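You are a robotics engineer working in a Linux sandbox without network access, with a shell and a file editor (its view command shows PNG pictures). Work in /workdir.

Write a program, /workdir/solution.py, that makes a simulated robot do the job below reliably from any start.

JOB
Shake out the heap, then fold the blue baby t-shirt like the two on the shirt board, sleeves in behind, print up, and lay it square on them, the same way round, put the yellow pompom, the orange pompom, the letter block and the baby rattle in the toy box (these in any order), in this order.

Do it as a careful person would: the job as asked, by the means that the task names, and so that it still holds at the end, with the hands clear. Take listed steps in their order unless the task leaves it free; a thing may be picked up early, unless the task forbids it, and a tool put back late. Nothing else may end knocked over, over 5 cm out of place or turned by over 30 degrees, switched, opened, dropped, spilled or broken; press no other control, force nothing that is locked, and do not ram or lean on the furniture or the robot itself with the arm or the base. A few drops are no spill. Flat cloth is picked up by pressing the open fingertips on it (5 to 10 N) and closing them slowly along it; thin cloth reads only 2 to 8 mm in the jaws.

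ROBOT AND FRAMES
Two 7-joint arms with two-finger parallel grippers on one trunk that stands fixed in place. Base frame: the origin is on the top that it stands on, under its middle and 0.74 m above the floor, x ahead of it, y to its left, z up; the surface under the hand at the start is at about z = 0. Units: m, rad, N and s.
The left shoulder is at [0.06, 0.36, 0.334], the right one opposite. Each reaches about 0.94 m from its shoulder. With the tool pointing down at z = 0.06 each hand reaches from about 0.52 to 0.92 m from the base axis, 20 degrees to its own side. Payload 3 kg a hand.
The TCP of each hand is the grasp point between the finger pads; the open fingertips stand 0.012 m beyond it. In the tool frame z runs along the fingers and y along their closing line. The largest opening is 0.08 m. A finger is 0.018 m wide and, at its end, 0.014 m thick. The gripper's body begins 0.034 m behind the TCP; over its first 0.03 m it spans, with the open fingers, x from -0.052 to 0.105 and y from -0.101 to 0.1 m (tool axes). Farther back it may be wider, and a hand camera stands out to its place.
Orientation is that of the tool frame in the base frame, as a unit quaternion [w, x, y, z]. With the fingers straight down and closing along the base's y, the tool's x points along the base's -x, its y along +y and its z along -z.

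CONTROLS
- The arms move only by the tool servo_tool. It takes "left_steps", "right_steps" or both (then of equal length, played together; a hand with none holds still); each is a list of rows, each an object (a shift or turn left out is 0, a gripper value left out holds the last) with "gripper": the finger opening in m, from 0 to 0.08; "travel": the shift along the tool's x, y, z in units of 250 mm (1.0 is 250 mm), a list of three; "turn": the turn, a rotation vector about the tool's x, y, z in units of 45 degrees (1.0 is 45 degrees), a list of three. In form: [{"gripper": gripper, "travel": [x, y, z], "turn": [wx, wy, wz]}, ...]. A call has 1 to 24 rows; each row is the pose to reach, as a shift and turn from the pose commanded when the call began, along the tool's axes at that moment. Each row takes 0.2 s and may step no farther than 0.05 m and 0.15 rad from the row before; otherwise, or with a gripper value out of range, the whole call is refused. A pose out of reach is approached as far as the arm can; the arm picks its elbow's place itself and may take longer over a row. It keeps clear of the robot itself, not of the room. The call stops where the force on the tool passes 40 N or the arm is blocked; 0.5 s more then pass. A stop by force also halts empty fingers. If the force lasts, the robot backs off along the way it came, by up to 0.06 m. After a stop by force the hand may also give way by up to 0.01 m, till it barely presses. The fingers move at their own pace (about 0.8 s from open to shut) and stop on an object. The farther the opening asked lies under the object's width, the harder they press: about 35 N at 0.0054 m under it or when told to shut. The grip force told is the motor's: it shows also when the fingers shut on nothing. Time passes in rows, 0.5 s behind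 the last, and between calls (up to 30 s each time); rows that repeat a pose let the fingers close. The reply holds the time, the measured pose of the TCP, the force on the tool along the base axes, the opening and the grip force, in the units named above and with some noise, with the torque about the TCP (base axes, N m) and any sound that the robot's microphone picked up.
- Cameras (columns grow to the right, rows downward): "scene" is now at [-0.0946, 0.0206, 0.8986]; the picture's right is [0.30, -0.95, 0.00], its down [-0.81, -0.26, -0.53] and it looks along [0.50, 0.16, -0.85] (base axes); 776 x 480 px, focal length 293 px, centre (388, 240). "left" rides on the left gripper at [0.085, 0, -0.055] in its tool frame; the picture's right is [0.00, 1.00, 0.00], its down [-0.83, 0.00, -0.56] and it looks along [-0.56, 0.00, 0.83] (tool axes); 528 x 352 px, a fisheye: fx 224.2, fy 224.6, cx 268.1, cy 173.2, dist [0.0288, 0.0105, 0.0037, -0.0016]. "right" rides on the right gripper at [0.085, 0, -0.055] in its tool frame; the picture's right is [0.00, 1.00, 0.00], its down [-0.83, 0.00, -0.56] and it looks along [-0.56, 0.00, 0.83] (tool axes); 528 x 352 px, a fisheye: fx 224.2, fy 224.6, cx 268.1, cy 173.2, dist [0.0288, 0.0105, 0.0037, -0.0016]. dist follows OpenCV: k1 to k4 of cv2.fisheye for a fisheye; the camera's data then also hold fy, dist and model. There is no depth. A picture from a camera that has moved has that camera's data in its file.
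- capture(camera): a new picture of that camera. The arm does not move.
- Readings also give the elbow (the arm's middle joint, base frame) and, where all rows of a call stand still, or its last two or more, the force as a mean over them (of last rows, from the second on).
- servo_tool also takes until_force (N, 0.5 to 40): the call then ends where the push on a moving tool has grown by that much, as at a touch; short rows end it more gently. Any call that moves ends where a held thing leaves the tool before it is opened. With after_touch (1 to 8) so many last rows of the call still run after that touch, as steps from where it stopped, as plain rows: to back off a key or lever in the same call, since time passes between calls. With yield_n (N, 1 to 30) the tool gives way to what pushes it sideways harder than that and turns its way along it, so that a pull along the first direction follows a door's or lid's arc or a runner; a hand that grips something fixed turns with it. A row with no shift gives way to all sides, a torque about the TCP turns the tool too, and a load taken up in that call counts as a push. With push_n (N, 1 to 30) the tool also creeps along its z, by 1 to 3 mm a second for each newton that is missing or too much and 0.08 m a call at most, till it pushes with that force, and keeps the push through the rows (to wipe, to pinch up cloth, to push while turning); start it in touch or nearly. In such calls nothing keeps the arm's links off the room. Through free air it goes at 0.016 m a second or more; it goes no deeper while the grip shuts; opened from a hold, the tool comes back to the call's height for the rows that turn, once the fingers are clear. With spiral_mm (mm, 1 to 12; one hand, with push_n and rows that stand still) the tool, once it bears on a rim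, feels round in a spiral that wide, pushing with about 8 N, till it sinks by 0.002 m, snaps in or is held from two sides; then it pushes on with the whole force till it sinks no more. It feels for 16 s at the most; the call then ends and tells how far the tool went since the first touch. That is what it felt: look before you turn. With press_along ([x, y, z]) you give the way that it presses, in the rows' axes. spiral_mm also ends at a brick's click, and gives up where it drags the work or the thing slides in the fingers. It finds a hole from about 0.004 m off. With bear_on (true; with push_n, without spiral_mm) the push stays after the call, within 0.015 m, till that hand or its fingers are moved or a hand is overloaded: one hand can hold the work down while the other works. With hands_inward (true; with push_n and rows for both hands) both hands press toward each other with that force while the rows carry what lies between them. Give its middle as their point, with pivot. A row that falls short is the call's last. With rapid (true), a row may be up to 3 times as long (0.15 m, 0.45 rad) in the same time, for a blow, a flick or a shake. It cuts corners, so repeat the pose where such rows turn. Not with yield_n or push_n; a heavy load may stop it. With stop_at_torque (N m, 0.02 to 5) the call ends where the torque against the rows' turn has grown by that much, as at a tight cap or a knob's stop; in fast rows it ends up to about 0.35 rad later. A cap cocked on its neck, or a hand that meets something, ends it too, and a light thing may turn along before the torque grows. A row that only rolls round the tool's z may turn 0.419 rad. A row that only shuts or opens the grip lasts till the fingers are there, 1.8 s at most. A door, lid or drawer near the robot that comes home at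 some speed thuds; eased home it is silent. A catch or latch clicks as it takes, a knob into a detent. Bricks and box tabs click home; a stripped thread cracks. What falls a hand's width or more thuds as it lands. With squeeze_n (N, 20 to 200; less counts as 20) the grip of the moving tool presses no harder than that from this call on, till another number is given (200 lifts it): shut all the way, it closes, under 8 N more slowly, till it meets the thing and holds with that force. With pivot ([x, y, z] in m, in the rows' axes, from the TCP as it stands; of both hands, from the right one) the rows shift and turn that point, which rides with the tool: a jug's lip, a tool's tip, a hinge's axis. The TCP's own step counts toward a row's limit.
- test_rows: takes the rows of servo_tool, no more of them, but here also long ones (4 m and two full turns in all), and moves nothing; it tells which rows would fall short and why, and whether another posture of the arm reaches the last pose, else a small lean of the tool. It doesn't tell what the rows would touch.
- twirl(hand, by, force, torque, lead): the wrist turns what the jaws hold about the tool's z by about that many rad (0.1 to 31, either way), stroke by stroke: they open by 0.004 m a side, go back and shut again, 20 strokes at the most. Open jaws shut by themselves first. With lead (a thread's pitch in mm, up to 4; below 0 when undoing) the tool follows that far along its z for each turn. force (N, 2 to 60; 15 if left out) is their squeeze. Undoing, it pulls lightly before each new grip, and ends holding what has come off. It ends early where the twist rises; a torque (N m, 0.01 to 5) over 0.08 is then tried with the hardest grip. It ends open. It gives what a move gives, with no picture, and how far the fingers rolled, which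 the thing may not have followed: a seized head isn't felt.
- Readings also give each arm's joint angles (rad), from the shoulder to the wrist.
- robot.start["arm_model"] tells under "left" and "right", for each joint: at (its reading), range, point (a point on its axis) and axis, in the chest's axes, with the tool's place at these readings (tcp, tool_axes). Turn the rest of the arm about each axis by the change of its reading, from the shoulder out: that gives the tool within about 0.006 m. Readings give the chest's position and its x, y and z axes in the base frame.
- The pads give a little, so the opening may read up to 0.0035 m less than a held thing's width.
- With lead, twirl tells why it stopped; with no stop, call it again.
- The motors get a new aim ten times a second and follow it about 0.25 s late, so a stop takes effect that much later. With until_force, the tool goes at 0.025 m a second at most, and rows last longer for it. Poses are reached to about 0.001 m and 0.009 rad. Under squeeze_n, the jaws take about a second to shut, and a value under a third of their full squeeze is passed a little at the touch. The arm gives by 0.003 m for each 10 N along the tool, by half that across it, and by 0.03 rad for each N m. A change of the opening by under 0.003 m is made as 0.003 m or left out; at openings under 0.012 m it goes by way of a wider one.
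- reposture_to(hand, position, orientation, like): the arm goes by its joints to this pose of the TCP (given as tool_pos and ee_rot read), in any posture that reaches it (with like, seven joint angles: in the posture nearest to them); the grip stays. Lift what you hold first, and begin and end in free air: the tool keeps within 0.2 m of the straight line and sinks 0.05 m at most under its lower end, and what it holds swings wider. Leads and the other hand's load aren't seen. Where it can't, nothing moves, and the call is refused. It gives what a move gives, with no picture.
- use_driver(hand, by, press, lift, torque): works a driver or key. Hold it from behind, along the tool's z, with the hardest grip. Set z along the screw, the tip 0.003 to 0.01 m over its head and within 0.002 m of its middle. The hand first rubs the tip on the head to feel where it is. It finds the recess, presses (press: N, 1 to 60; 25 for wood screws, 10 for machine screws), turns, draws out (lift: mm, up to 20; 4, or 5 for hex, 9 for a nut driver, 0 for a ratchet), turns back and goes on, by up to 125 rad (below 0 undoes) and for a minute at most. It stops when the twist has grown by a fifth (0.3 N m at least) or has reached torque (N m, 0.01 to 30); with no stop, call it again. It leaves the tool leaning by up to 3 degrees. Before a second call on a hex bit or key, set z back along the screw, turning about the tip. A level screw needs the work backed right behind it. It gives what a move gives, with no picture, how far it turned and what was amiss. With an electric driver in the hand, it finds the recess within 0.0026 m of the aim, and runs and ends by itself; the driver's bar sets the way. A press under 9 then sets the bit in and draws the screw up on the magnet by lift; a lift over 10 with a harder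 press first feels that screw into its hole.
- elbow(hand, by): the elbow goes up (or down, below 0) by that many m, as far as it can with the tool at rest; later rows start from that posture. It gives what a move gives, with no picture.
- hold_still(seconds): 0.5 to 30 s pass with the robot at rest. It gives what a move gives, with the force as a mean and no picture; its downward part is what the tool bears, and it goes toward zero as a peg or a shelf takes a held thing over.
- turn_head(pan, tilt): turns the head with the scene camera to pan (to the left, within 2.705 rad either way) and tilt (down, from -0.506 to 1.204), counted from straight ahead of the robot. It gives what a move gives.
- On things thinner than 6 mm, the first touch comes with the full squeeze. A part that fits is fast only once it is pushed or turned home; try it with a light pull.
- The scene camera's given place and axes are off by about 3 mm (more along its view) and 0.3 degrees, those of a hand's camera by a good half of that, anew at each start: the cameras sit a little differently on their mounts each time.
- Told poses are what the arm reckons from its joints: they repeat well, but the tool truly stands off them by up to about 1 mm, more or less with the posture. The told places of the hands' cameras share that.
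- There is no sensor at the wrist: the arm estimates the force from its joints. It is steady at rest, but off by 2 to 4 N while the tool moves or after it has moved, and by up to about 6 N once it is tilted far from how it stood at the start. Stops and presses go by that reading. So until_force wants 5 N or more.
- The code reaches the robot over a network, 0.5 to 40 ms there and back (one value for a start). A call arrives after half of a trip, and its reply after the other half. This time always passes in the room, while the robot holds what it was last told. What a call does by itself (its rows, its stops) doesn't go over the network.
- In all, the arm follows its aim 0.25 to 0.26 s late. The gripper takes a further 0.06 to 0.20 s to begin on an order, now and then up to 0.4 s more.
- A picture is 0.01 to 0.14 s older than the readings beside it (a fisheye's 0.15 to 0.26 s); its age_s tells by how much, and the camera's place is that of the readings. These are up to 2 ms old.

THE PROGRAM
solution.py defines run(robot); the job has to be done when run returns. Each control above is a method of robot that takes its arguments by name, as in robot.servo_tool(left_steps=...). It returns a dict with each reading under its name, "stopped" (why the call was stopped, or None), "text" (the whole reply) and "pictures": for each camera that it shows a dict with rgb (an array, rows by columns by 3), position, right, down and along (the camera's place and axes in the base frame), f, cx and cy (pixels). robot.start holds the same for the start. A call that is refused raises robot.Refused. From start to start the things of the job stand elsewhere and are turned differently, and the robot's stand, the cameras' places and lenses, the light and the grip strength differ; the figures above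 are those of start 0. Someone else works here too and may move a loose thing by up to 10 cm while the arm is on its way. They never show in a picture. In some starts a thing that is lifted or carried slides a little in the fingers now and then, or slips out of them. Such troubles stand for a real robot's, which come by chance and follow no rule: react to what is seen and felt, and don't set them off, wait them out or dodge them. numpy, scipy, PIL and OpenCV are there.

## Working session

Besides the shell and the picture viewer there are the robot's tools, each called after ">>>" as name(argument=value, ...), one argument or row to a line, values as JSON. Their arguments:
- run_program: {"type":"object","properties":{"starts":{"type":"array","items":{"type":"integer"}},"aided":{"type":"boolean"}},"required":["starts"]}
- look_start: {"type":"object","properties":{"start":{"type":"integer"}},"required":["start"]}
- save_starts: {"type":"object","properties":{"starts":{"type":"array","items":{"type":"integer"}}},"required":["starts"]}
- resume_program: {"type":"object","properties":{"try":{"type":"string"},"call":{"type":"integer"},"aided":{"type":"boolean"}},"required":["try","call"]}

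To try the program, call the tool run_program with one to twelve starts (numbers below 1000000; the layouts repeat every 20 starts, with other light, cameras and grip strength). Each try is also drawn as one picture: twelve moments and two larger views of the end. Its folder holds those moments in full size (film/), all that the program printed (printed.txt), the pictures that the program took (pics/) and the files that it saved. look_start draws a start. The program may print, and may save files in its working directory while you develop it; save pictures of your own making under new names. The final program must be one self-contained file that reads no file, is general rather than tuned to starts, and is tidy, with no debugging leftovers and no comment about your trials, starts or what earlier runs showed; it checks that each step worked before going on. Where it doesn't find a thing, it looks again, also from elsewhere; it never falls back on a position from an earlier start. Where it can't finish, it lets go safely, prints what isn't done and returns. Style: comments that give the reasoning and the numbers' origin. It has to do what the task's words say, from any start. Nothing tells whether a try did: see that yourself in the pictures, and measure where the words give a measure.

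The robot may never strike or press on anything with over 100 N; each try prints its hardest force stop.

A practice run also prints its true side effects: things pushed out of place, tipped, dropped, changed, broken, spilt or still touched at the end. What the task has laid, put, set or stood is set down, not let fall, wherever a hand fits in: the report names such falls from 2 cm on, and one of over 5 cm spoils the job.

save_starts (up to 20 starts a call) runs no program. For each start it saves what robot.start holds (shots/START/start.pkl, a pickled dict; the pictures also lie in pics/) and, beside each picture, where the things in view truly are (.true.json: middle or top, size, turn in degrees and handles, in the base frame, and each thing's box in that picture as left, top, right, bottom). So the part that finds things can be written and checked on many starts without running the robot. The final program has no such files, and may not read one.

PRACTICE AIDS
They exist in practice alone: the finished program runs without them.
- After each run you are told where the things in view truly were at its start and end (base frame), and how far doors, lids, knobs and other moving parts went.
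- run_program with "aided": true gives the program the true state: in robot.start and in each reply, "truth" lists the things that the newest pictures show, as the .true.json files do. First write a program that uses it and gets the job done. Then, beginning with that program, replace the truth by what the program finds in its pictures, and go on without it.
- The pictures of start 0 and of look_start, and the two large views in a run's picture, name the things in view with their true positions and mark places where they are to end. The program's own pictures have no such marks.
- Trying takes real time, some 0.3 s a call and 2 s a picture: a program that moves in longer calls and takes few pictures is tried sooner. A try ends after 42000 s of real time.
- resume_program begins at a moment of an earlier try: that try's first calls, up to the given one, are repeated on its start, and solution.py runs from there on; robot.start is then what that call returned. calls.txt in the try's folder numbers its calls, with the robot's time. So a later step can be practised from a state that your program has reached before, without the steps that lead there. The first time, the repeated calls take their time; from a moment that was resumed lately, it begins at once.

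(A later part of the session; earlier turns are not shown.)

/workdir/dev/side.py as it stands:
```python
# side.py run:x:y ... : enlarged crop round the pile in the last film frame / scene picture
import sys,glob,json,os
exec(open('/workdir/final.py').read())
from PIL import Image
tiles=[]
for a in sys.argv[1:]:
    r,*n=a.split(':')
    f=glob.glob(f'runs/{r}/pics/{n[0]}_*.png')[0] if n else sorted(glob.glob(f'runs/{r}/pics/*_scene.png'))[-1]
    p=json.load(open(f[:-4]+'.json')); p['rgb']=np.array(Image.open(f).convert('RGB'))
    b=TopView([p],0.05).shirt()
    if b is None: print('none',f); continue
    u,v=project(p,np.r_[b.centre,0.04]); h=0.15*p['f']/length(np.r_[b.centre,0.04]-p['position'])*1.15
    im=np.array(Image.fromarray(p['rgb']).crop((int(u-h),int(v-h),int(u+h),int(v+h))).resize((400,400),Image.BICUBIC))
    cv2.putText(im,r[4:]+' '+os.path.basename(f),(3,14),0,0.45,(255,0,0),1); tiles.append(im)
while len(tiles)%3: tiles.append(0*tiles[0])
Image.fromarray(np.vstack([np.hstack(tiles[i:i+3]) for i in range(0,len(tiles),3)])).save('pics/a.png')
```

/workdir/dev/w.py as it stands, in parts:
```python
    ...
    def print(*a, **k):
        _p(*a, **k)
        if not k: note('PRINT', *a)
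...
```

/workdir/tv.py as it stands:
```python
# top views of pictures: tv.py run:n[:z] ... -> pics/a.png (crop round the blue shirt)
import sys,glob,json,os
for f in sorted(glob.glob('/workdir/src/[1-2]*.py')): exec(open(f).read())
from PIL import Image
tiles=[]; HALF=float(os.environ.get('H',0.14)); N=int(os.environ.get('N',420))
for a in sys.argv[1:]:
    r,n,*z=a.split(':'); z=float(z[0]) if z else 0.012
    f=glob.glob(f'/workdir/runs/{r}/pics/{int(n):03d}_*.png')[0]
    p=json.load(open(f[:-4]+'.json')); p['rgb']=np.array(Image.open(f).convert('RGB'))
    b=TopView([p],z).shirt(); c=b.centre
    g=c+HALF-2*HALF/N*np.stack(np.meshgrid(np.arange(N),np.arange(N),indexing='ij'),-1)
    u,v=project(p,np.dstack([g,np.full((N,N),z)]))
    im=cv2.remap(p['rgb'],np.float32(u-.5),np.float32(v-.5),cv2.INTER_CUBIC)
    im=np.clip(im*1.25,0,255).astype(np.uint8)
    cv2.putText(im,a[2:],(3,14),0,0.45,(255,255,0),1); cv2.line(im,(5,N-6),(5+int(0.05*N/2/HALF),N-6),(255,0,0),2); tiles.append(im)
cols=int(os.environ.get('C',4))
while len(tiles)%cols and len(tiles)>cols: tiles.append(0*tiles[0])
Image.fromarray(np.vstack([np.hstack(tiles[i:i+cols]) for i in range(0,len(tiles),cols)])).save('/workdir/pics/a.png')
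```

>>> run_program(
  starts=[61,66,40,47,59,42],
)

```text
start 61: the program ran to its end; ended at 1269 s after 746 calls; force stops 0; side effects: none; picture: runs/049_start61/film.png
truly, at the start (base frame, m): blue baby t-shirt middle [0.462, -0.074, 0.03], its own corners (two of the hem, then the upper outer ends) [[0.477, -0.103, 0.001], [0.414, -0.128, 0.002], [0.385, -0.109, 0.001], [0.524, -0.021, 0.001]], the middle of its top edge [0.426, -0.087, 0.034], 22% lying open; pompom middle [0.246, 0.216, 0.028], turned -87.0 degrees; toy box top [0.474, 0.176, 0.01], turned -87.0 degrees; pompom middle [0.251, 0.121, 0.028], turned -87.0 degrees; letter block middle [0.336, 0.232, 0.024], turned -79.0 degrees; baby rattle middle [0.341, 0.128, 0.021], turned -93.0 degrees; light switch rocker middle [0.785, 0.4, 0.453], turned to 7.0 degrees (shut -7.0, open 7.0); sewing tub middle [0.679, 0.18, 0.035], turned -90.0 degrees; toy box middle [0.474, 0.176, 0.031], turned -87.0 degrees; toy board middle [0.384, 0.172, 0.003], turned -87.0 degrees
truly, at the end (base frame, m): blue baby t-shirt middle [0.468, -0.449, 0.059], its own corners (two of the hem, then the upper outer ends) [[0.551, -0.404, 0.053], [0.514, -0.48, 0.054], [0.486, -0.46, 0.051], [0.462, -0.441, 0.051]], the middle of its top edge [0.552, -0.475, 0.046], 29% lying open; pompom middle [0.512, 0.2, 0.032], turned -176.0 degrees; toy box top [0.474, 0.177, 0.01], turned -87.0 degrees; pompom middle [0.433, 0.193, 0.032], turned -175.0 degrees; letter block middle [0.464, 0.231, 0.028], turned 2.0 degrees; baby rattle middle [0.477, 0.132, 0.025], turned -179.0 degrees; folded baby t-shirt middle [0.461, -0.453, 0.036], turned -99.0 degrees; folded baby t-shirt middle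 [0.466, -0.461, 0.016], turned -101.0 degrees; shirt board middle [0.465, -0.451, 0.003], turned -100.0 degrees; toy box middle [0.474, 0.177, 0.031], turned -87.0 degrees; toy board middle [0.384, 0.172, 0.003], turned -87.0 degrees; light switch rocker middle [0.785, 0.4, 0.453], turned to 7.0 degrees (shut -7.0, open 7.0); sewing tub middle [0.679, 0.18, 0.035], turned -90.0 degrees
truly, parts that move: light switch rocker turns from -7 (shut) to 7 (open) degrees: 7 at the start, 7 to 7 on the way, 7 at the end
Trying again: the shirt is not folded neatly.

start 66: the program ran to its end; ended at 1096 s after 671 calls; force stops 0; side effects: none; picture: runs/049_start66/film.png
truly, at the start (base frame, m): blue baby t-shirt middle [0.462, -0.074, 0.03], its own corners (two of the hem, then the upper outer ends) [[0.477, -0.103, 0.001], [0.414, -0.128, 0.002], [0.385, -0.109, 0.001], [0.524, -0.022, 0.001]], the middle of its top edge [0.426, -0.087, 0.034], 22% lying open; pompom middle [0.254, 0.205, 0.028], turned -90.0 degrees; toy box top [0.479, 0.155, 0.01], turned -90.0 degrees; pompom middle [0.254, 0.11, 0.028], turned -90.0 degrees; letter block middle [0.332, 0.198, 0.024], turned 14.0 degrees; baby rattle middle [0.344, 0.113, 0.021], turned -96.0 degrees; sewing tub middle [0.679, 0.18, 0.035], turned -90.0 degrees; toy box middle [0.479, 0.155, 0.031], turned -90.0 degrees; light switch rocker middle [0.786, 0.4, 0.453], turned to 7.0 degrees (shut -7.0, open 7.0); toy board middle [0.389, 0.155, 0.003], turned -90.0 degrees
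truly, at the end (base frame, m): blue baby t-shirt middle [0.421, -0.533, 0.059], its own corners (two of the hem, then the upper outer ends) [[0.476, -0.471, 0.059], [0.495, -0.564, 0.059], [0.422, -0.57, 0.051], [0.41, -0.504, 0.051]], the middle of its top edge [0.497, -0.513, 0.048], 30% lying open; pompom middle [0.519, 0.183, 0.032], turned -180.0 degrees; toy box top [0.479, 0.155, 0.01], turned -90.0 degrees; pompom middle [0.438, 0.177, 0.032], turned -180.0 degrees; letter block middle [0.473, 0.213, 0.028], turned 90.0 degrees; baby rattle middle [0.482, 0.114, 0.025], turned 180.0 degrees; folded baby t-shirt middle [0.431, -0.534, 0.036], turned -78.0 degrees; folded baby t-shirt middle [0.437, -0.527, 0.016], turned -79.0 degrees; shirt board middle [0.433, -0.531, 0.003], turned -79.0 degrees; toy board middle [0.389, 0.155, 0.003], turned -90.0 degrees; toy box middle [0.479, 0.155, 0.031], turned -90.0 degrees; light switch rocker middle [0.786, 0.4, 0.453], turned to 7.0 degrees (shut -7.0, open 7.0); sewing tub middle [0.679, 0.18, 0.035], turned -90.0 degrees
truly, parts that move: light switch rocker turns from -7 (shut) to 7 (open) degrees: 7 at the start, 7 to 7 on the way, 7 at the end
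Trying again: the hands did not get where they were sent: None.
Trying again: the shirt is not folded neatly.

start 40: the program ran to its end; ended at 498 s after 325 calls; force stops 0; side effects: none; picture: runs/049_start40/film.png
truly, at the start (base frame, m): blue baby t-shirt middle [0.462, -0.074, 0.03], its own corners (two of the hem, then the upper outer ends) [[0.477, -0.103, 0.001], [0.414, -0.128, 0.002], [0.385, -0.109, 0.001], [0.524, -0.022, 0.001]], the middle of its top edge [0.426, -0.087, 0.034], 22% lying open; pompom middle [0.229, 0.216, 0.028], turned 178.0 degrees; toy box top [0.472, 0.168, 0.01], turned -92.0 degrees; pompom middle [0.245, 0.13, 0.028], turned -92.0 degrees; letter block middle [0.339, 0.235, 0.024], turned -84.0 degrees; baby rattle middle [0.335, 0.131, 0.021], turned -98.0 degrees; toy box middle [0.472, 0.168, 0.031], turned -92.0 degrees; light switch rocker middle [0.786, 0.4, 0.453], turned to 7.0 degrees (shut -7.0, open 7.0); toy board middle [0.382, 0.171, 0.003], turned -92.0 degrees; sewing tub middle [0.678, 0.201, 0.035], turned -90.0 degrees
truly, at the end (base frame, m): blue baby t-shirt middle [0.437, -0.527, 0.059], its own corners (two of the hem, then the upper outer ends) [[0.495, -0.49, 0.054], [0.493, -0.586, 0.052], [0.41, -0.557, 0.055], [0.453, -0.547, 0.051]], the middle of its top edge [0.535, -0.518, 0.048], 30% lying open; pompom middle [0.511, 0.192, 0.032], turned 86.0 degrees; toy box top [0.472, 0.169, 0.01], turned -92.0 degrees; pompom middle [0.427, 0.195, 0.032], turned 175.0 degrees; letter block middle [0.466, 0.222, 0.028], turned -92.0 degrees; baby rattle middle [0.472, 0.128, 0.025], turned 178.0 degrees; folded baby t-shirt middle [0.445, -0.537, 0.036], turned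 -88.0 degrees; folded baby t-shirt middle [0.451, -0.535, 0.016], turned -89.0 degrees; shirt board middle [0.449, -0.534, 0.003], turned -89.0 degrees; toy box middle [0.472, 0.169, 0.031], turned -92.0 degrees; toy board middle [0.382, 0.171, 0.003], turned -92.0 degrees; light switch rocker middle [0.786, 0.4, 0.453], turned to 7.0 degrees (shut -7.0, open 7.0); sewing tub middle [0.678, 0.201, 0.035], turned -90.0 degrees
truly, parts that move: light switch rocker turns from -7 (shut) to 7 (open) degrees: 7 at the start, 7 to 7 on the way, 7 at the end

start 47: the program ran to its end; ended at 595 s after 357 calls; force stops 0; side effects: none; picture: runs/049_start47/film.png
truly, at the start (base frame, m): blue baby t-shirt middle [0.442, -0.084, 0.034], its own corners (two of the hem, then the upper outer ends) [[0.403, -0.036, 0.002], [0.418, -0.065, 0.002], [0.391, -0.162, 0.006], [0.532, -0.046, 0.001]], the middle of its top edge [0.485, -0.163, 0.007], 23% lying open; pompom middle [0.222, 0.211, 0.028], turned 117.0 degrees; toy box top [0.465, 0.165, 0.01], turned -89.0 degrees; pompom middle [0.25, 0.101, 0.028], turned -31.0 degrees; letter block middle [0.329, 0.225, 0.024], turned -81.0 degrees; baby rattle middle [0.327, 0.104, 0.021], turned -112.0 degrees; toy board middle [0.375, 0.164, 0.003], turned -89.0 degrees; toy box middle [0.465, 0.165, 0.031], turned -89.0 degrees; sewing tub middle [0.676, 0.155, 0.035], turned -90.0 degrees
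truly, at the end (base frame, m): blue baby t-shirt middle [0.477, -0.464, 0.06], its own corners (two of the hem, then the upper outer ends) [[0.519, -0.394, 0.056], [0.557, -0.468, 0.052], [0.499, -0.461, 0.051], [0.419, -0.448, 0.054]], the middle of its top edge [0.54, -0.405, 0.048], 29% lying open; pompom middle [0.498, 0.191, 0.032], turned 27.0 degrees; toy box top [0.462, 0.166, 0.01], turned -88.0 degrees; pompom middle [0.412, 0.189, 0.032], turned -121.0 degrees; letter block middle [0.45, 0.221, 0.028], turned 1.0 degrees; baby rattle middle [0.461, 0.123, 0.025], turned -179.0 degrees; folded baby t-shirt middle [0.484, -0.463, 0.036], turned -53.0 degrees; folded baby t-shirt middle [0.486, -0.461, 0.016], turned -54.0 degrees; shirt board middle [0.485, -0.459, 0.003], turned -53.0 degrees; toy box middle [0.462, 0.166, 0.031], turned -88.0 degrees; toy board middle [0.375, 0.164, 0.003], turned -89.0 degrees; light switch rocker middle [0.786, 0.4, 0.453], turned to 7.0 degrees (shut -7.0, open 7.0)
truly, parts that move: light switch rocker turns from -7 (shut) to 7 (open) degrees: 7 at the start, 7 to 7 on the way, 7 at the end
Trying again: the cloth is not in the jaws.

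start 59: the program ran to its end; ended at 504 s after 318 calls; force stops 0; side effects: none; picture: runs/049_start59/film.png
truly, at the start (base frame, m): blue baby t-shirt middle [0.462, -0.074, 0.03], its own corners (two of the hem, then the upper outer ends) [[0.477, -0.103, 0.001], [0.414, -0.128, 0.002], [0.385, -0.109, 0.001], [0.524, -0.021, 0.001]], the middle of its top edge [0.426, -0.087, 0.034], 22% lying open; pompom middle [0.251, 0.239, 0.028], turned -89.0 degrees; toy box top [0.476, 0.191, 0.01], turned -89.0 degrees; pompom middle [0.236, 0.159, 0.028], turned 88.0 degrees; letter block middle [0.341, 0.252, 0.024], turned -81.0 degrees; baby rattle middle [0.342, 0.148, 0.021], turned -95.0 degrees; light switch rocker middle [0.785, 0.4, 0.453], turned to 7.0 degrees (shut -7.0, open 7.0); toy box middle [0.476, 0.191, 0.031], turned -89.0 degrees; toy board middle [0.386, 0.19, 0.003], turned -89.0 degrees; sewing tub middle [0.679, 0.18, 0.035], turned -90.0 degrees
truly, at the end (base frame, m): blue baby t-shirt middle [0.43, -0.51, 0.06], its own corners (two of the hem, then the upper outer ends) [[0.465, -0.449, 0.056], [0.521, -0.505, 0.052], [0.405, -0.471, 0.062], [0.387, -0.501, 0.053]], the middle of its top edge [0.519, -0.479, 0.049], 28% lying open; pompom middle [0.516, 0.218, 0.032], turned 180.0 degrees; toy box top [0.476, 0.191, 0.01], turned -89.0 degrees; pompom middle [0.428, 0.22, 0.032], turned -3.0 degrees; letter block middle [0.47, 0.247, 0.028], turned -90.0 degrees; baby rattle middle [0.476, 0.151, 0.025], turned -180.0 degrees; folded baby t-shirt middle [0.435, -0.51, 0.036], turned -53.0 degrees; folded baby t-shirt middle [0.437, -0.507, 0.016], turned -54.0 degrees; shirt board middle [0.436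, -0.505, 0.003], turned -53.0 degrees; toy box middle [0.476, 0.191, 0.031], turned -89.0 degrees; toy board middle [0.386, 0.19, 0.003], turned -89.0 degrees; light switch rocker middle [0.785, 0.4, 0.453], turned to 7.0 degrees (shut -7.0, open 7.0); sewing tub middle [0.679, 0.18, 0.035], turned -90.0 degrees
truly, parts that move: light switch rocker turns from -7 (shut) to 7 (open) degrees: 7 at the start, 7 to 7 on the way, 7 at the end

start 42: the program ran to its end; ended at 462 s after 289 calls; force stops 0; side effects: none; picture: runs/049_start42/film.png
truly, at the start (base frame, m): blue baby t-shirt middle [0.416, 0.024, 0.034], its own corners (two of the hem, then the upper outer ends) [[0.455, -0.024, 0.002], [0.44, 0.005, 0.002], [0.467, 0.102, 0.006], [0.326, -0.014, 0.001]], the middle of its top edge [0.373, 0.103, 0.007], 23% lying open; pompom middle [0.204, 0.305, 0.028], turned -90.0 degrees; toy box top [0.429, 0.255, 0.01], turned -90.0 degrees; pompom middle [0.204, 0.21, 0.028], turned -90.0 degrees; letter block middle [0.294, 0.317, 0.024], turned -82.0 degrees; baby rattle middle [0.278, 0.227, 0.021], turned 83.0 degrees; sewing tub middle [0.629, 0.28, 0.035], turned -90.0 degrees; light switch rocker middle [0.736, 0.5, 0.453], turned to 7.0 degrees (shut -7.0, open 7.0); toy box middle [0.429, 0.255, 0.031], turned -90.0 degrees; toy board middle [0.339, 0.255, 0.003], turned -90.0 degrees
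truly, at the end (base frame, m): blue baby t-shirt middle [0.378, -0.34, 0.06], its own corners (two of the hem, then the upper outer ends) [[0.448, -0.281, 0.061], [0.455, -0.337, 0.055], [0.375, -0.322, 0.055], [0.368, -0.383, 0.055]], the middle of its top edge [0.465, -0.336, 0.055], 26% lying open; pompom middle [0.464, 0.273, 0.032], turned 135.0 degrees; toy box top [0.429, 0.255, 0.01], turned -90.0 degrees; pompom middle [0.382, 0.273, 0.032], turned -179.0 degrees; letter block middle [0.422, 0.308, 0.028], turned 0.0 degrees; baby rattle middle [0.431, 0.209, 0.025], turned 0.0 degrees; toy box middle [0.429, 0.255, 0.031], turned -90.0 degrees; toy board middle [0.339, 0.255, 0.003], turned -90.0 degrees; folded baby t-shirt middle [0.387, -0.341, 0.036], turned -85.0 degrees; folded baby t-shirt middle [0.395, -0.337, 0.016], turned -86.0 degrees; shirt board middle [0.391, -0.338, 0.003], turned -85.0 degrees; sewing tub middle [0.629, 0.28, 0.035], turned -90.0 degrees; light switch rocker middle [0.736, 0.5, 0.453], turned to 7.0 degrees (shut -7.0, open 7.0)
truly, parts that move: light switch rocker turns from -7 (shut) to 7 (open) degrees: 7 at the start, 7 to 7 on the way, 7 at the end
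```

```bash
cd /workdir; python3 dev/seq.py 049_start61 049_start66 049_start40 049_start47 049_start59 049_start42 > /tmp/seq49.txt 2>&1; awk '/^==/{print; last=""; next} {key=($0~/PILE/)?"P":(($0~/desk/)?"D":"o"); if(key!=last || key=="o") print; last=key}' /tmp/seq49.txt | cut -c1-160; for s in 61 66 40 47 59 42; do awk -v s="049_start$s" '$2==s{f=1;next} /^==/{f=0} f&&/PILE/{l=$0} END{print s, l}' /tmp/seq49.txt | cut -c1-170; done
```

```text
== 049_start61
015 z0.38 area 0.0259the print of the folded shirt does not show
201 z0.50 area 0.0850 block [0.335 0.343]
235 z0.50 area 0.0871 block [0.334 0.358]
254 z0.50 area 0.0704 block [0.272 0.339]
267 z0.50 area 0.0696 block [0.272 0.336]
280 z0.50 area 0.0524 block [0.17  0.346]
292 z0.50 area 0.0510 block [0.164 0.336]
311 z0.35 area 0.0273 desk sides [0.175 0.171] fill 0.92 duck [-0.029 -0.006] 0.0025 sq True
367 z0.40 area 0.0277 PILE sides [0.168 0.172] fill 0.96 duck [-0.013 -0.004] 0.0028 sq False over [-0.011 -0.001  0.002  0.01 ] turn -1
544 z0.50 area 0.0852 block [0.332 0.365]
570 z0.50 area 0.0830 block [0.301 0.335]
592 z0.50 area 0.0885 block [0.335 0.364]
610 z0.50 area 0.0710 block [0.28  0.338]
622 z0.50 area 0.0696 block [0.279 0.338]
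635 z0.50 area 0.0490 block [0.156 0.345]
652 z0.35 area 0.0268 desk sides [0.173 0.16 ] fill 0.97 duck [-0.028 -0.   ] 0.0026 sq True
694 z0.40 area 0.0260 PILE sides [0.173 0.158] fill 0.95 duck [-0.024 -0.   ] 0.0029 sq True over [-0.009 -0.005  0.002  0.004] turn -5
== 049_start66
166 z0.50 area 0.0851 block [0.337 0.337]
185 z0.50 area 0.0645 block [0.235 0.339]
198 z0.50 area 0.0646 block [0.229 0.339]
212 z0.50 area 0.0484 block [0.165 0.343]
225 z0.50 area 0.0469 block [0.152 0.34 ]
245 z0.35 area 0.0266 desk sides [0.169 0.168] fill 0.94 duck [-0.043 -0.004] 0.0013 sq True
317 z0.40 area 0.0258 PILE sides [0.165 0.166] fill 0.95 duck [-0.028 -0.021] 0.0017 sq False over [ 0.002 -0.004 -0.016  0.006] turn -1
346 z0.38 area 0.0230the print of the folded shirt does not show
352 z0.38 area 0.0224the print of the folded shirt does not show
358 z0.38 area 0.0222the print of the folded shirt does not show
457 z0.50 area 0.0825 block [0.335 0.337]
497 z0.50 area 0.0845 block [0.321 0.338]
515 z0.50 area 0.0679 block [0.241 0.343]
528 z0.50 area 0.0671 block [0.229 0.35 ]
540 z0.50 area 0.0495 block [0.167 0.346]
557 z0.50 area 0.0483 block [0.159 0.341]
584 z0.35 area 0.0269 desk sides [0.172 0.167] fill 0.94 duck [-0.037 -0.001] 0.0022 sq True
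626 z0.40 area 0.0266 PILE sides [0.17  0.167] fill 0.93 duck [-0.026 -0.003] 0.0027 sq True over [ 0.001  0.007 -0.009 -0.   ] turn 3
== 049_start40
120 z0.50 area 0.0842 block [0.34  0.355]
162 z0.50 area 0.0898 block [0.34  0.372]
182 z0.50 area 0.0659 block [0.271 0.338]
195 z0.50 area 0.0481 block [0.162 0.344]
214 z0.35 area 0.0271 desk sides [0.177 0.162] fill 0.94 duck [-0.031  0.012] 0.0024 sq True
270 z0.40 area 0.0280 PILE sides [0.178 0.164] fill 0.96 duck [-0.023  0.01 ] 0.0026 sq True over [ 0.004 -0.003 -0.003  0.004] turn -1
== 049_start47
022 z0.38 area 0.0238the print of the folded shirt does not show
203 z0.50 area 0.0872 block [0.324 0.34 ]
222 z0.50 area 0.0653 block [0.227 0.338]
235 z0.50 area 0.0487 block [0.153 0.343]
253 z0.36 area 0.0263 desk sides [0.17  0.159] fill 0.98 duck [-0.035 -0.   ] 0.0022 sq True
298 z0.40 area 0.0257 PILE sides [0.168 0.16 ] fill 0.95 duck [-0.031  0.003] 0.0025 sq True over [-0.002 -0.001 -0.006 -0.004] turn 2
== 049_start59
023 z0.38 area 0.0254the print of the folded shirt does not show
132 z0.54 area 0.0897 block [0.331 0.403]
152 z0.50 area 0.0660 block [0.264 0.339]
166 z0.50 area 0.0517 block [0.199 0.338]
179 z0.50 area 0.0493 block [0.156 0.34 ]
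186 z0.50 area 0.0487 block [0.157 0.336]
205 z0.35 area 0.0260 desk sides [0.168 0.161] fill 0.96 duck [-0.038 -0.017] 0.0026 sq True
258 z0.40 area 0.0256 PILE sides [0.177 0.16 ] fill 0.90 duck [-0.033 -0.015] 0.0023 sq True over [-0.008  0.002  0.003 -0.003] turn -3
== 049_start42
015 z0.38 area 0.0319 desk sides [0.163 0.258] fill 0.76 duck [-0.027  0.01 ] 0.0026 sq False
111 z0.50 area 0.0885 block [0.339 0.373]
131 z0.50 area 0.0711 block [0.276 0.343]
145 z0.50 area 0.0675 block [0.268 0.34 ]
158 z0.50 area 0.0432 block [0.137 0.338]
185 z0.36 area 0.0240 desk sides [0.165 0.152] fill 0.96 duck [-0.037  0.007] 0.0031 sq True
223 z0.40 area 0.0238 PILE sides [0.163 0.15 ] fill 0.97 duck [-0.036  0.005] 0.0030 sq True over [-0.003 -0.007 -0.011 -0.005] turn 2
049_start61 720 z0.38 area 0.0261 PILE sides [0.173 0.158] fill 0.96 duck [-0.023 -0.001] 0.0029 sq True over [-0.009 -0.005  0.002  0.004] turn -4
049_start66 645 z0.38 area 0.0266 PILE sides [0.171 0.167] fill 0.94 duck [-0.026 -0.002] 0.0028 sq True over [ 0.001  0.006 -0.008 -0.   ] turn 3
049_start40 290 z0.38 area 0.0282 PILE sides [0.178 0.166] fill 0.95 duck [-0.022  0.011] 0.0026 sq True over [ 0.004 -0.003 -0.003  0.005] turn -1
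049_start47 324 z0.38 area 0.0259 PILE sides [0.169 0.16 ] fill 0.96 duck [-0.031  0.002] 0.0025 sq True over [-0.001 -0.001 -0.006 -0.004] turn 2
049_start59 284 z0.38 area 0.0258 PILE sides [0.178 0.162] fill 0.90 duck [-0.033 -0.016] 0.0024 sq True over [-0.007  0.002  0.003 -0.002] turn -3
049_start42 250 z0.38 area 0.0240 PILE sides [0.165 0.15 ] fill 0.97 duck [-0.036  0.005] 0.0031 sq True over [-0.002 -0.006 -0.01  -0.004] turn 2
```

```bash
cd /workdir; H=0.15 N=400 C=3 python3 tv.py 049_start61:720:0.054 049_start66:645:0.054 049_start40:290:0.054 049_start47:324:0.054 049_start59:284:0.054 049_start42:250:0.054; cp pics/a.png pics/b.png; python3 dev/side.py 049_start61 049_start66 049_start40 049_start47 049_start59 049_start42; cp pics/a.png pics/c.png; python3 - <<'E'
import numpy as np
D={61:((0.461,-0.453,-99),(0.468,-0.449),[[0.551,-0.404,0.053],[0.514,-0.48,0.054],[0.486,-0.46,0.051],[0.462,-0.441,0.051],[0.552,-0.475,0.046]]),
66:((0.431,-0.534,-78),(0.421,-0.533),[[0.476,-0.471,0.059],[0.495,-0.564,0.059],[0.422,-0.57,0.051],[0.41,-0.504,0.051],[0.497,-0.513,0.048]]),
40:((0.445,-0.537,-88),(0.437,-0.527),[[0.495,-0.49,0.054],[0.493,-0.586,0.052],[0.41,-0.557,0.055],[0.453,-0.547,0.051],[0.535,-0.518,0.048]]),
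47:((0.484,-0.463,-53),(0.477,-0.464),[[0.519,-0.394,0.056],[0.557,-0.468,0.052],[0.499,-0.461,0.051],[0.419,-0.448,0.054],[0.54,-0.405,0.048]]),
59:((0.435,-0.51,-53),(0.43,-0.51),[[0.465,-0.449,0.056],[0.521,-0.505,0.052],[0.405,-0.471,0.062],[0.387,-0.501,0.053],[0.519,-0.479,0.049]]),
42:((0.387,-0.341,-85),(0.378,-0.34),[[0.448,-0.281,0.061],[0.455,-0.337,0.055],[0.375,-0.322,0.055],[0.368,-0.383,0.055],[0.465,-0.336,0.055]])}
np.set_printoptions(precision=3,suppress=True,linewidth=200)
for s,(p,m,c) in D.items():
    h=np.radians(p[2]+90); R=np.array([[np.cos(h),np.sin(h)],[-np.sin(h),np.cos(h)]]); c=np.array(c)
    print(s,'mid',R@(np.array(m)-p[:2]),'pts',[tuple(np.round(np.r_[R@(q[:2]-p[:2]),q[2]],3).tolist()) for q in c])
E
for s in 61 66 40 47 59 42; do echo $s $(stat -c %y runs/049_start$s/pics/000_scene.png | cut -c12-19) $(stat -c %y runs/049_start$s/film.png | cut -c12-19); done
```

```text
61 mid [0.006 0.005] pts [(0.081, 0.062, 0.053), (0.057, -0.018, 0.054), (0.026, -0.003, 0.051), (-0.001, 0.012, 0.051), (0.093, -0.007, 0.046)]
66 mid [-0.01   0.003] pts [(0.057, 0.052, 0.059), (0.056, -0.043, 0.059), (-0.016, -0.033, 0.051), (-0.014, 0.034, 0.051), (0.069, 0.007, 0.048)]
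40 mid [-0.008  0.01 ] pts [(0.052, 0.045, 0.054), (0.046, -0.051, 0.052), (-0.036, -0.019, 0.055), (0.008, -0.01, 0.051), (0.091, 0.016, 0.048)]
47 mid [-0.006  0.003] pts [(0.069, 0.034, 0.056), (0.055, -0.048, 0.052), (0.013, -0.007, 0.051), (-0.043, 0.051, 0.054), (0.08, 0.013, 0.048)]
59 mid [-0.004  0.003] pts [(0.061, 0.031, 0.056), (0.072, -0.048, 0.052), (-0.0, 0.049, 0.062), (-0.033, 0.036, 0.053), (0.086, -0.026, 0.049)]
42 mid [-0.009  0.002] pts [(0.066, 0.054, 0.061), (0.068, -0.002, 0.055), (-0.01, 0.02, 0.055), (-0.023, -0.04, 0.055), (0.078, -0.002, 0.055)]
61 00:00:00 00:00:00
66 00:00:00 00:00:00
40 00:00:00 00:00:00
47 00:00:00 00:00:00
59 00:00:00 00:00:00
42 00:00:00 00:00:00
```

View /workdir/pics/b.png

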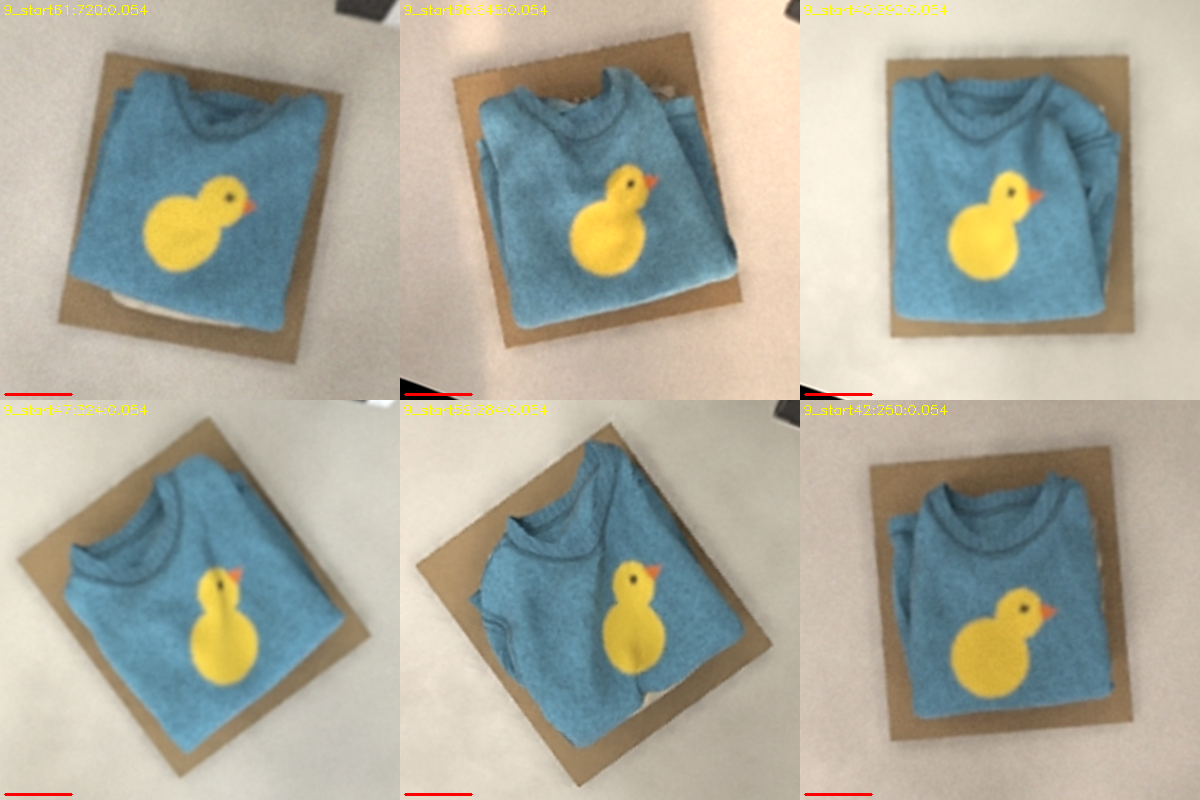

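View /workdir/pics/c.png

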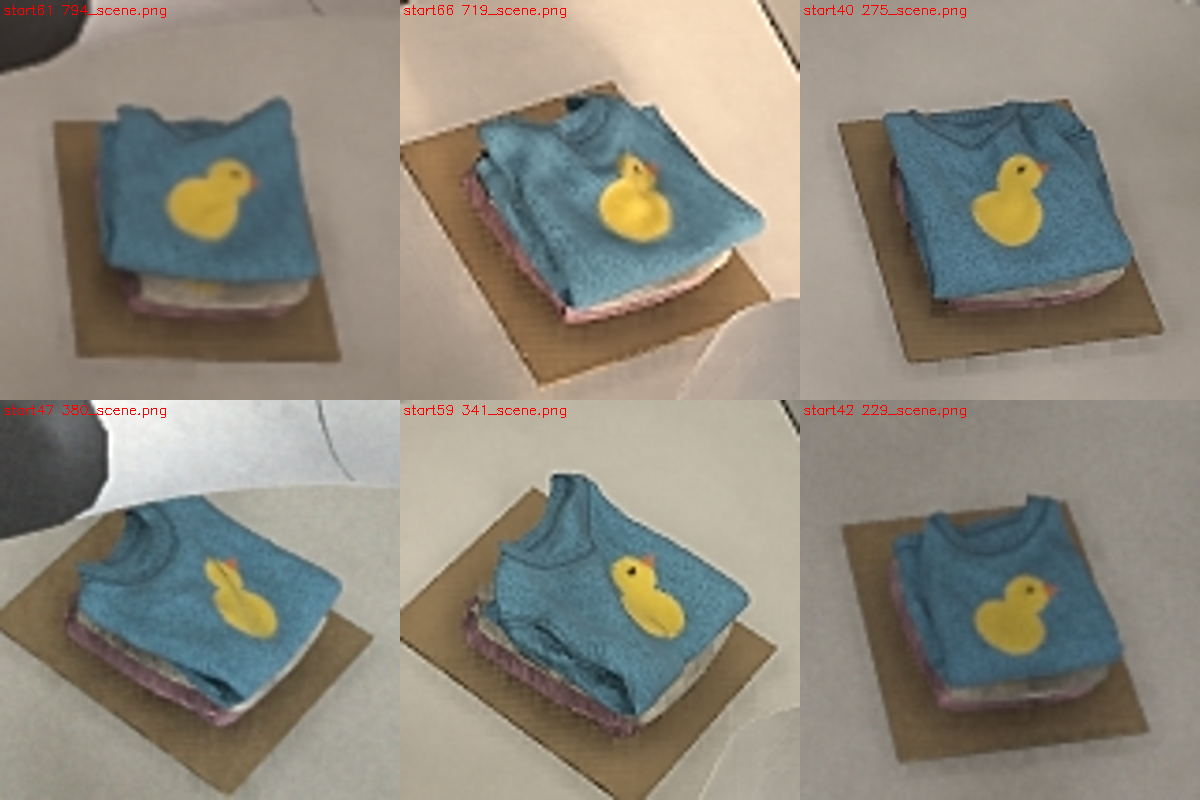

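```bash
cd /workdir; ls -la solution.py final.py bak/final_049.py; md5sum solution.py final.py bak/final_049.py; wc -l solution.py; python3 -m py_compile solution.py && echo compiled; grep -nE "open\(|np\.load|pickle|imread|imwrite|truth|\.save\(" solution.py; echo ---; grep -niE "start [0-9]|run [0-9]|trial|earlier run|debug|TODO" solution.py; echo ---; sed -n 1,60p solution.py; ls -d tries/* 2>/dev/null | tail -15; ls
```

```text
-rw-r--r-- 1 agent agent 112047 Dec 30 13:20 bak/final_049.py
-rw-r--r-- 1 agent agent 112047 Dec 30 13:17 final.py
-rw-r--r-- 1 agent agent 112047 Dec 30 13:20 solution.py
1f07109665461aaa7c0d7ea4f68360db  solution.py
1f07109665461aaa7c0d7ea4f68360db  final.py
1f07109665461aaa7c0d7ea4f68360db  bak/final_049.py
2057 solution.py
compiled
---
---
"""Shake out a baby t-shirt, fold it like those on the shirt board, lay it on them, and box the toys.

All seeing is done in top views: a picture is projected onto a level plane, things are cut out by
colour, and their known outlines are matched to the cut-outs. Lengths are in m, angles in rad.
"""
import contextlib
import functools
import itertools
import re

import cv2
import numpy as np
from scipy.spatial import cKDTree
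from scipy.spatial.transform import Rotation

HANDS = ('left', 'right')
SHOULDER = {'left': np.array([0.06, 0.36]), 'right': np.array([0.06, -0.36])}


class Setback(Exception):
    """A step did not work; the caller looks again and tries anew."""


class GiveUp(Exception):
    """A part of the job cannot be done."""


def report(setback):
    print(f'Trying again: {setback}.')


# ---------------------------------------------------------------- plane geometry

def unit(angle):
    return np.stack([np.cos(angle), np.sin(angle)], -1)


def bearing(v):
    return np.arctan2(v[..., 1], v[..., 0])


def wrap(angle, period=2 * np.pi):
    return (angle + period / 2) % period - period / 2


def length(v):
    return np.linalg.norm(v, axis=-1)


def turned(points, angle):
    points = np.asarray(points, float)
    c, s = np.cos(angle), np.sin(angle)
    return np.stack([c * points[..., 0] - s * points[..., 1], s * points[..., 0] + c * points[..., 1]], -1)


def rectangle(along, across):
    return np.array([(-1, -1), (1, -1), (1, 1), (-1, 1)]) * (along / 2, across / 2)


def lattice(xs, ys):
__pycache__
bak
build.sh
common.py
dev
final.py
lg.py
mock.py
mont.py
ov.py
pics
runs
sh2.py
sheet.py
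shots
solution.py
src
start0
strip.py
sv.py
t_arm.py
t_fit.py
t_hold.py
t_p.py
t_plan.py
t_side.py
t_things.py
tv.py
```

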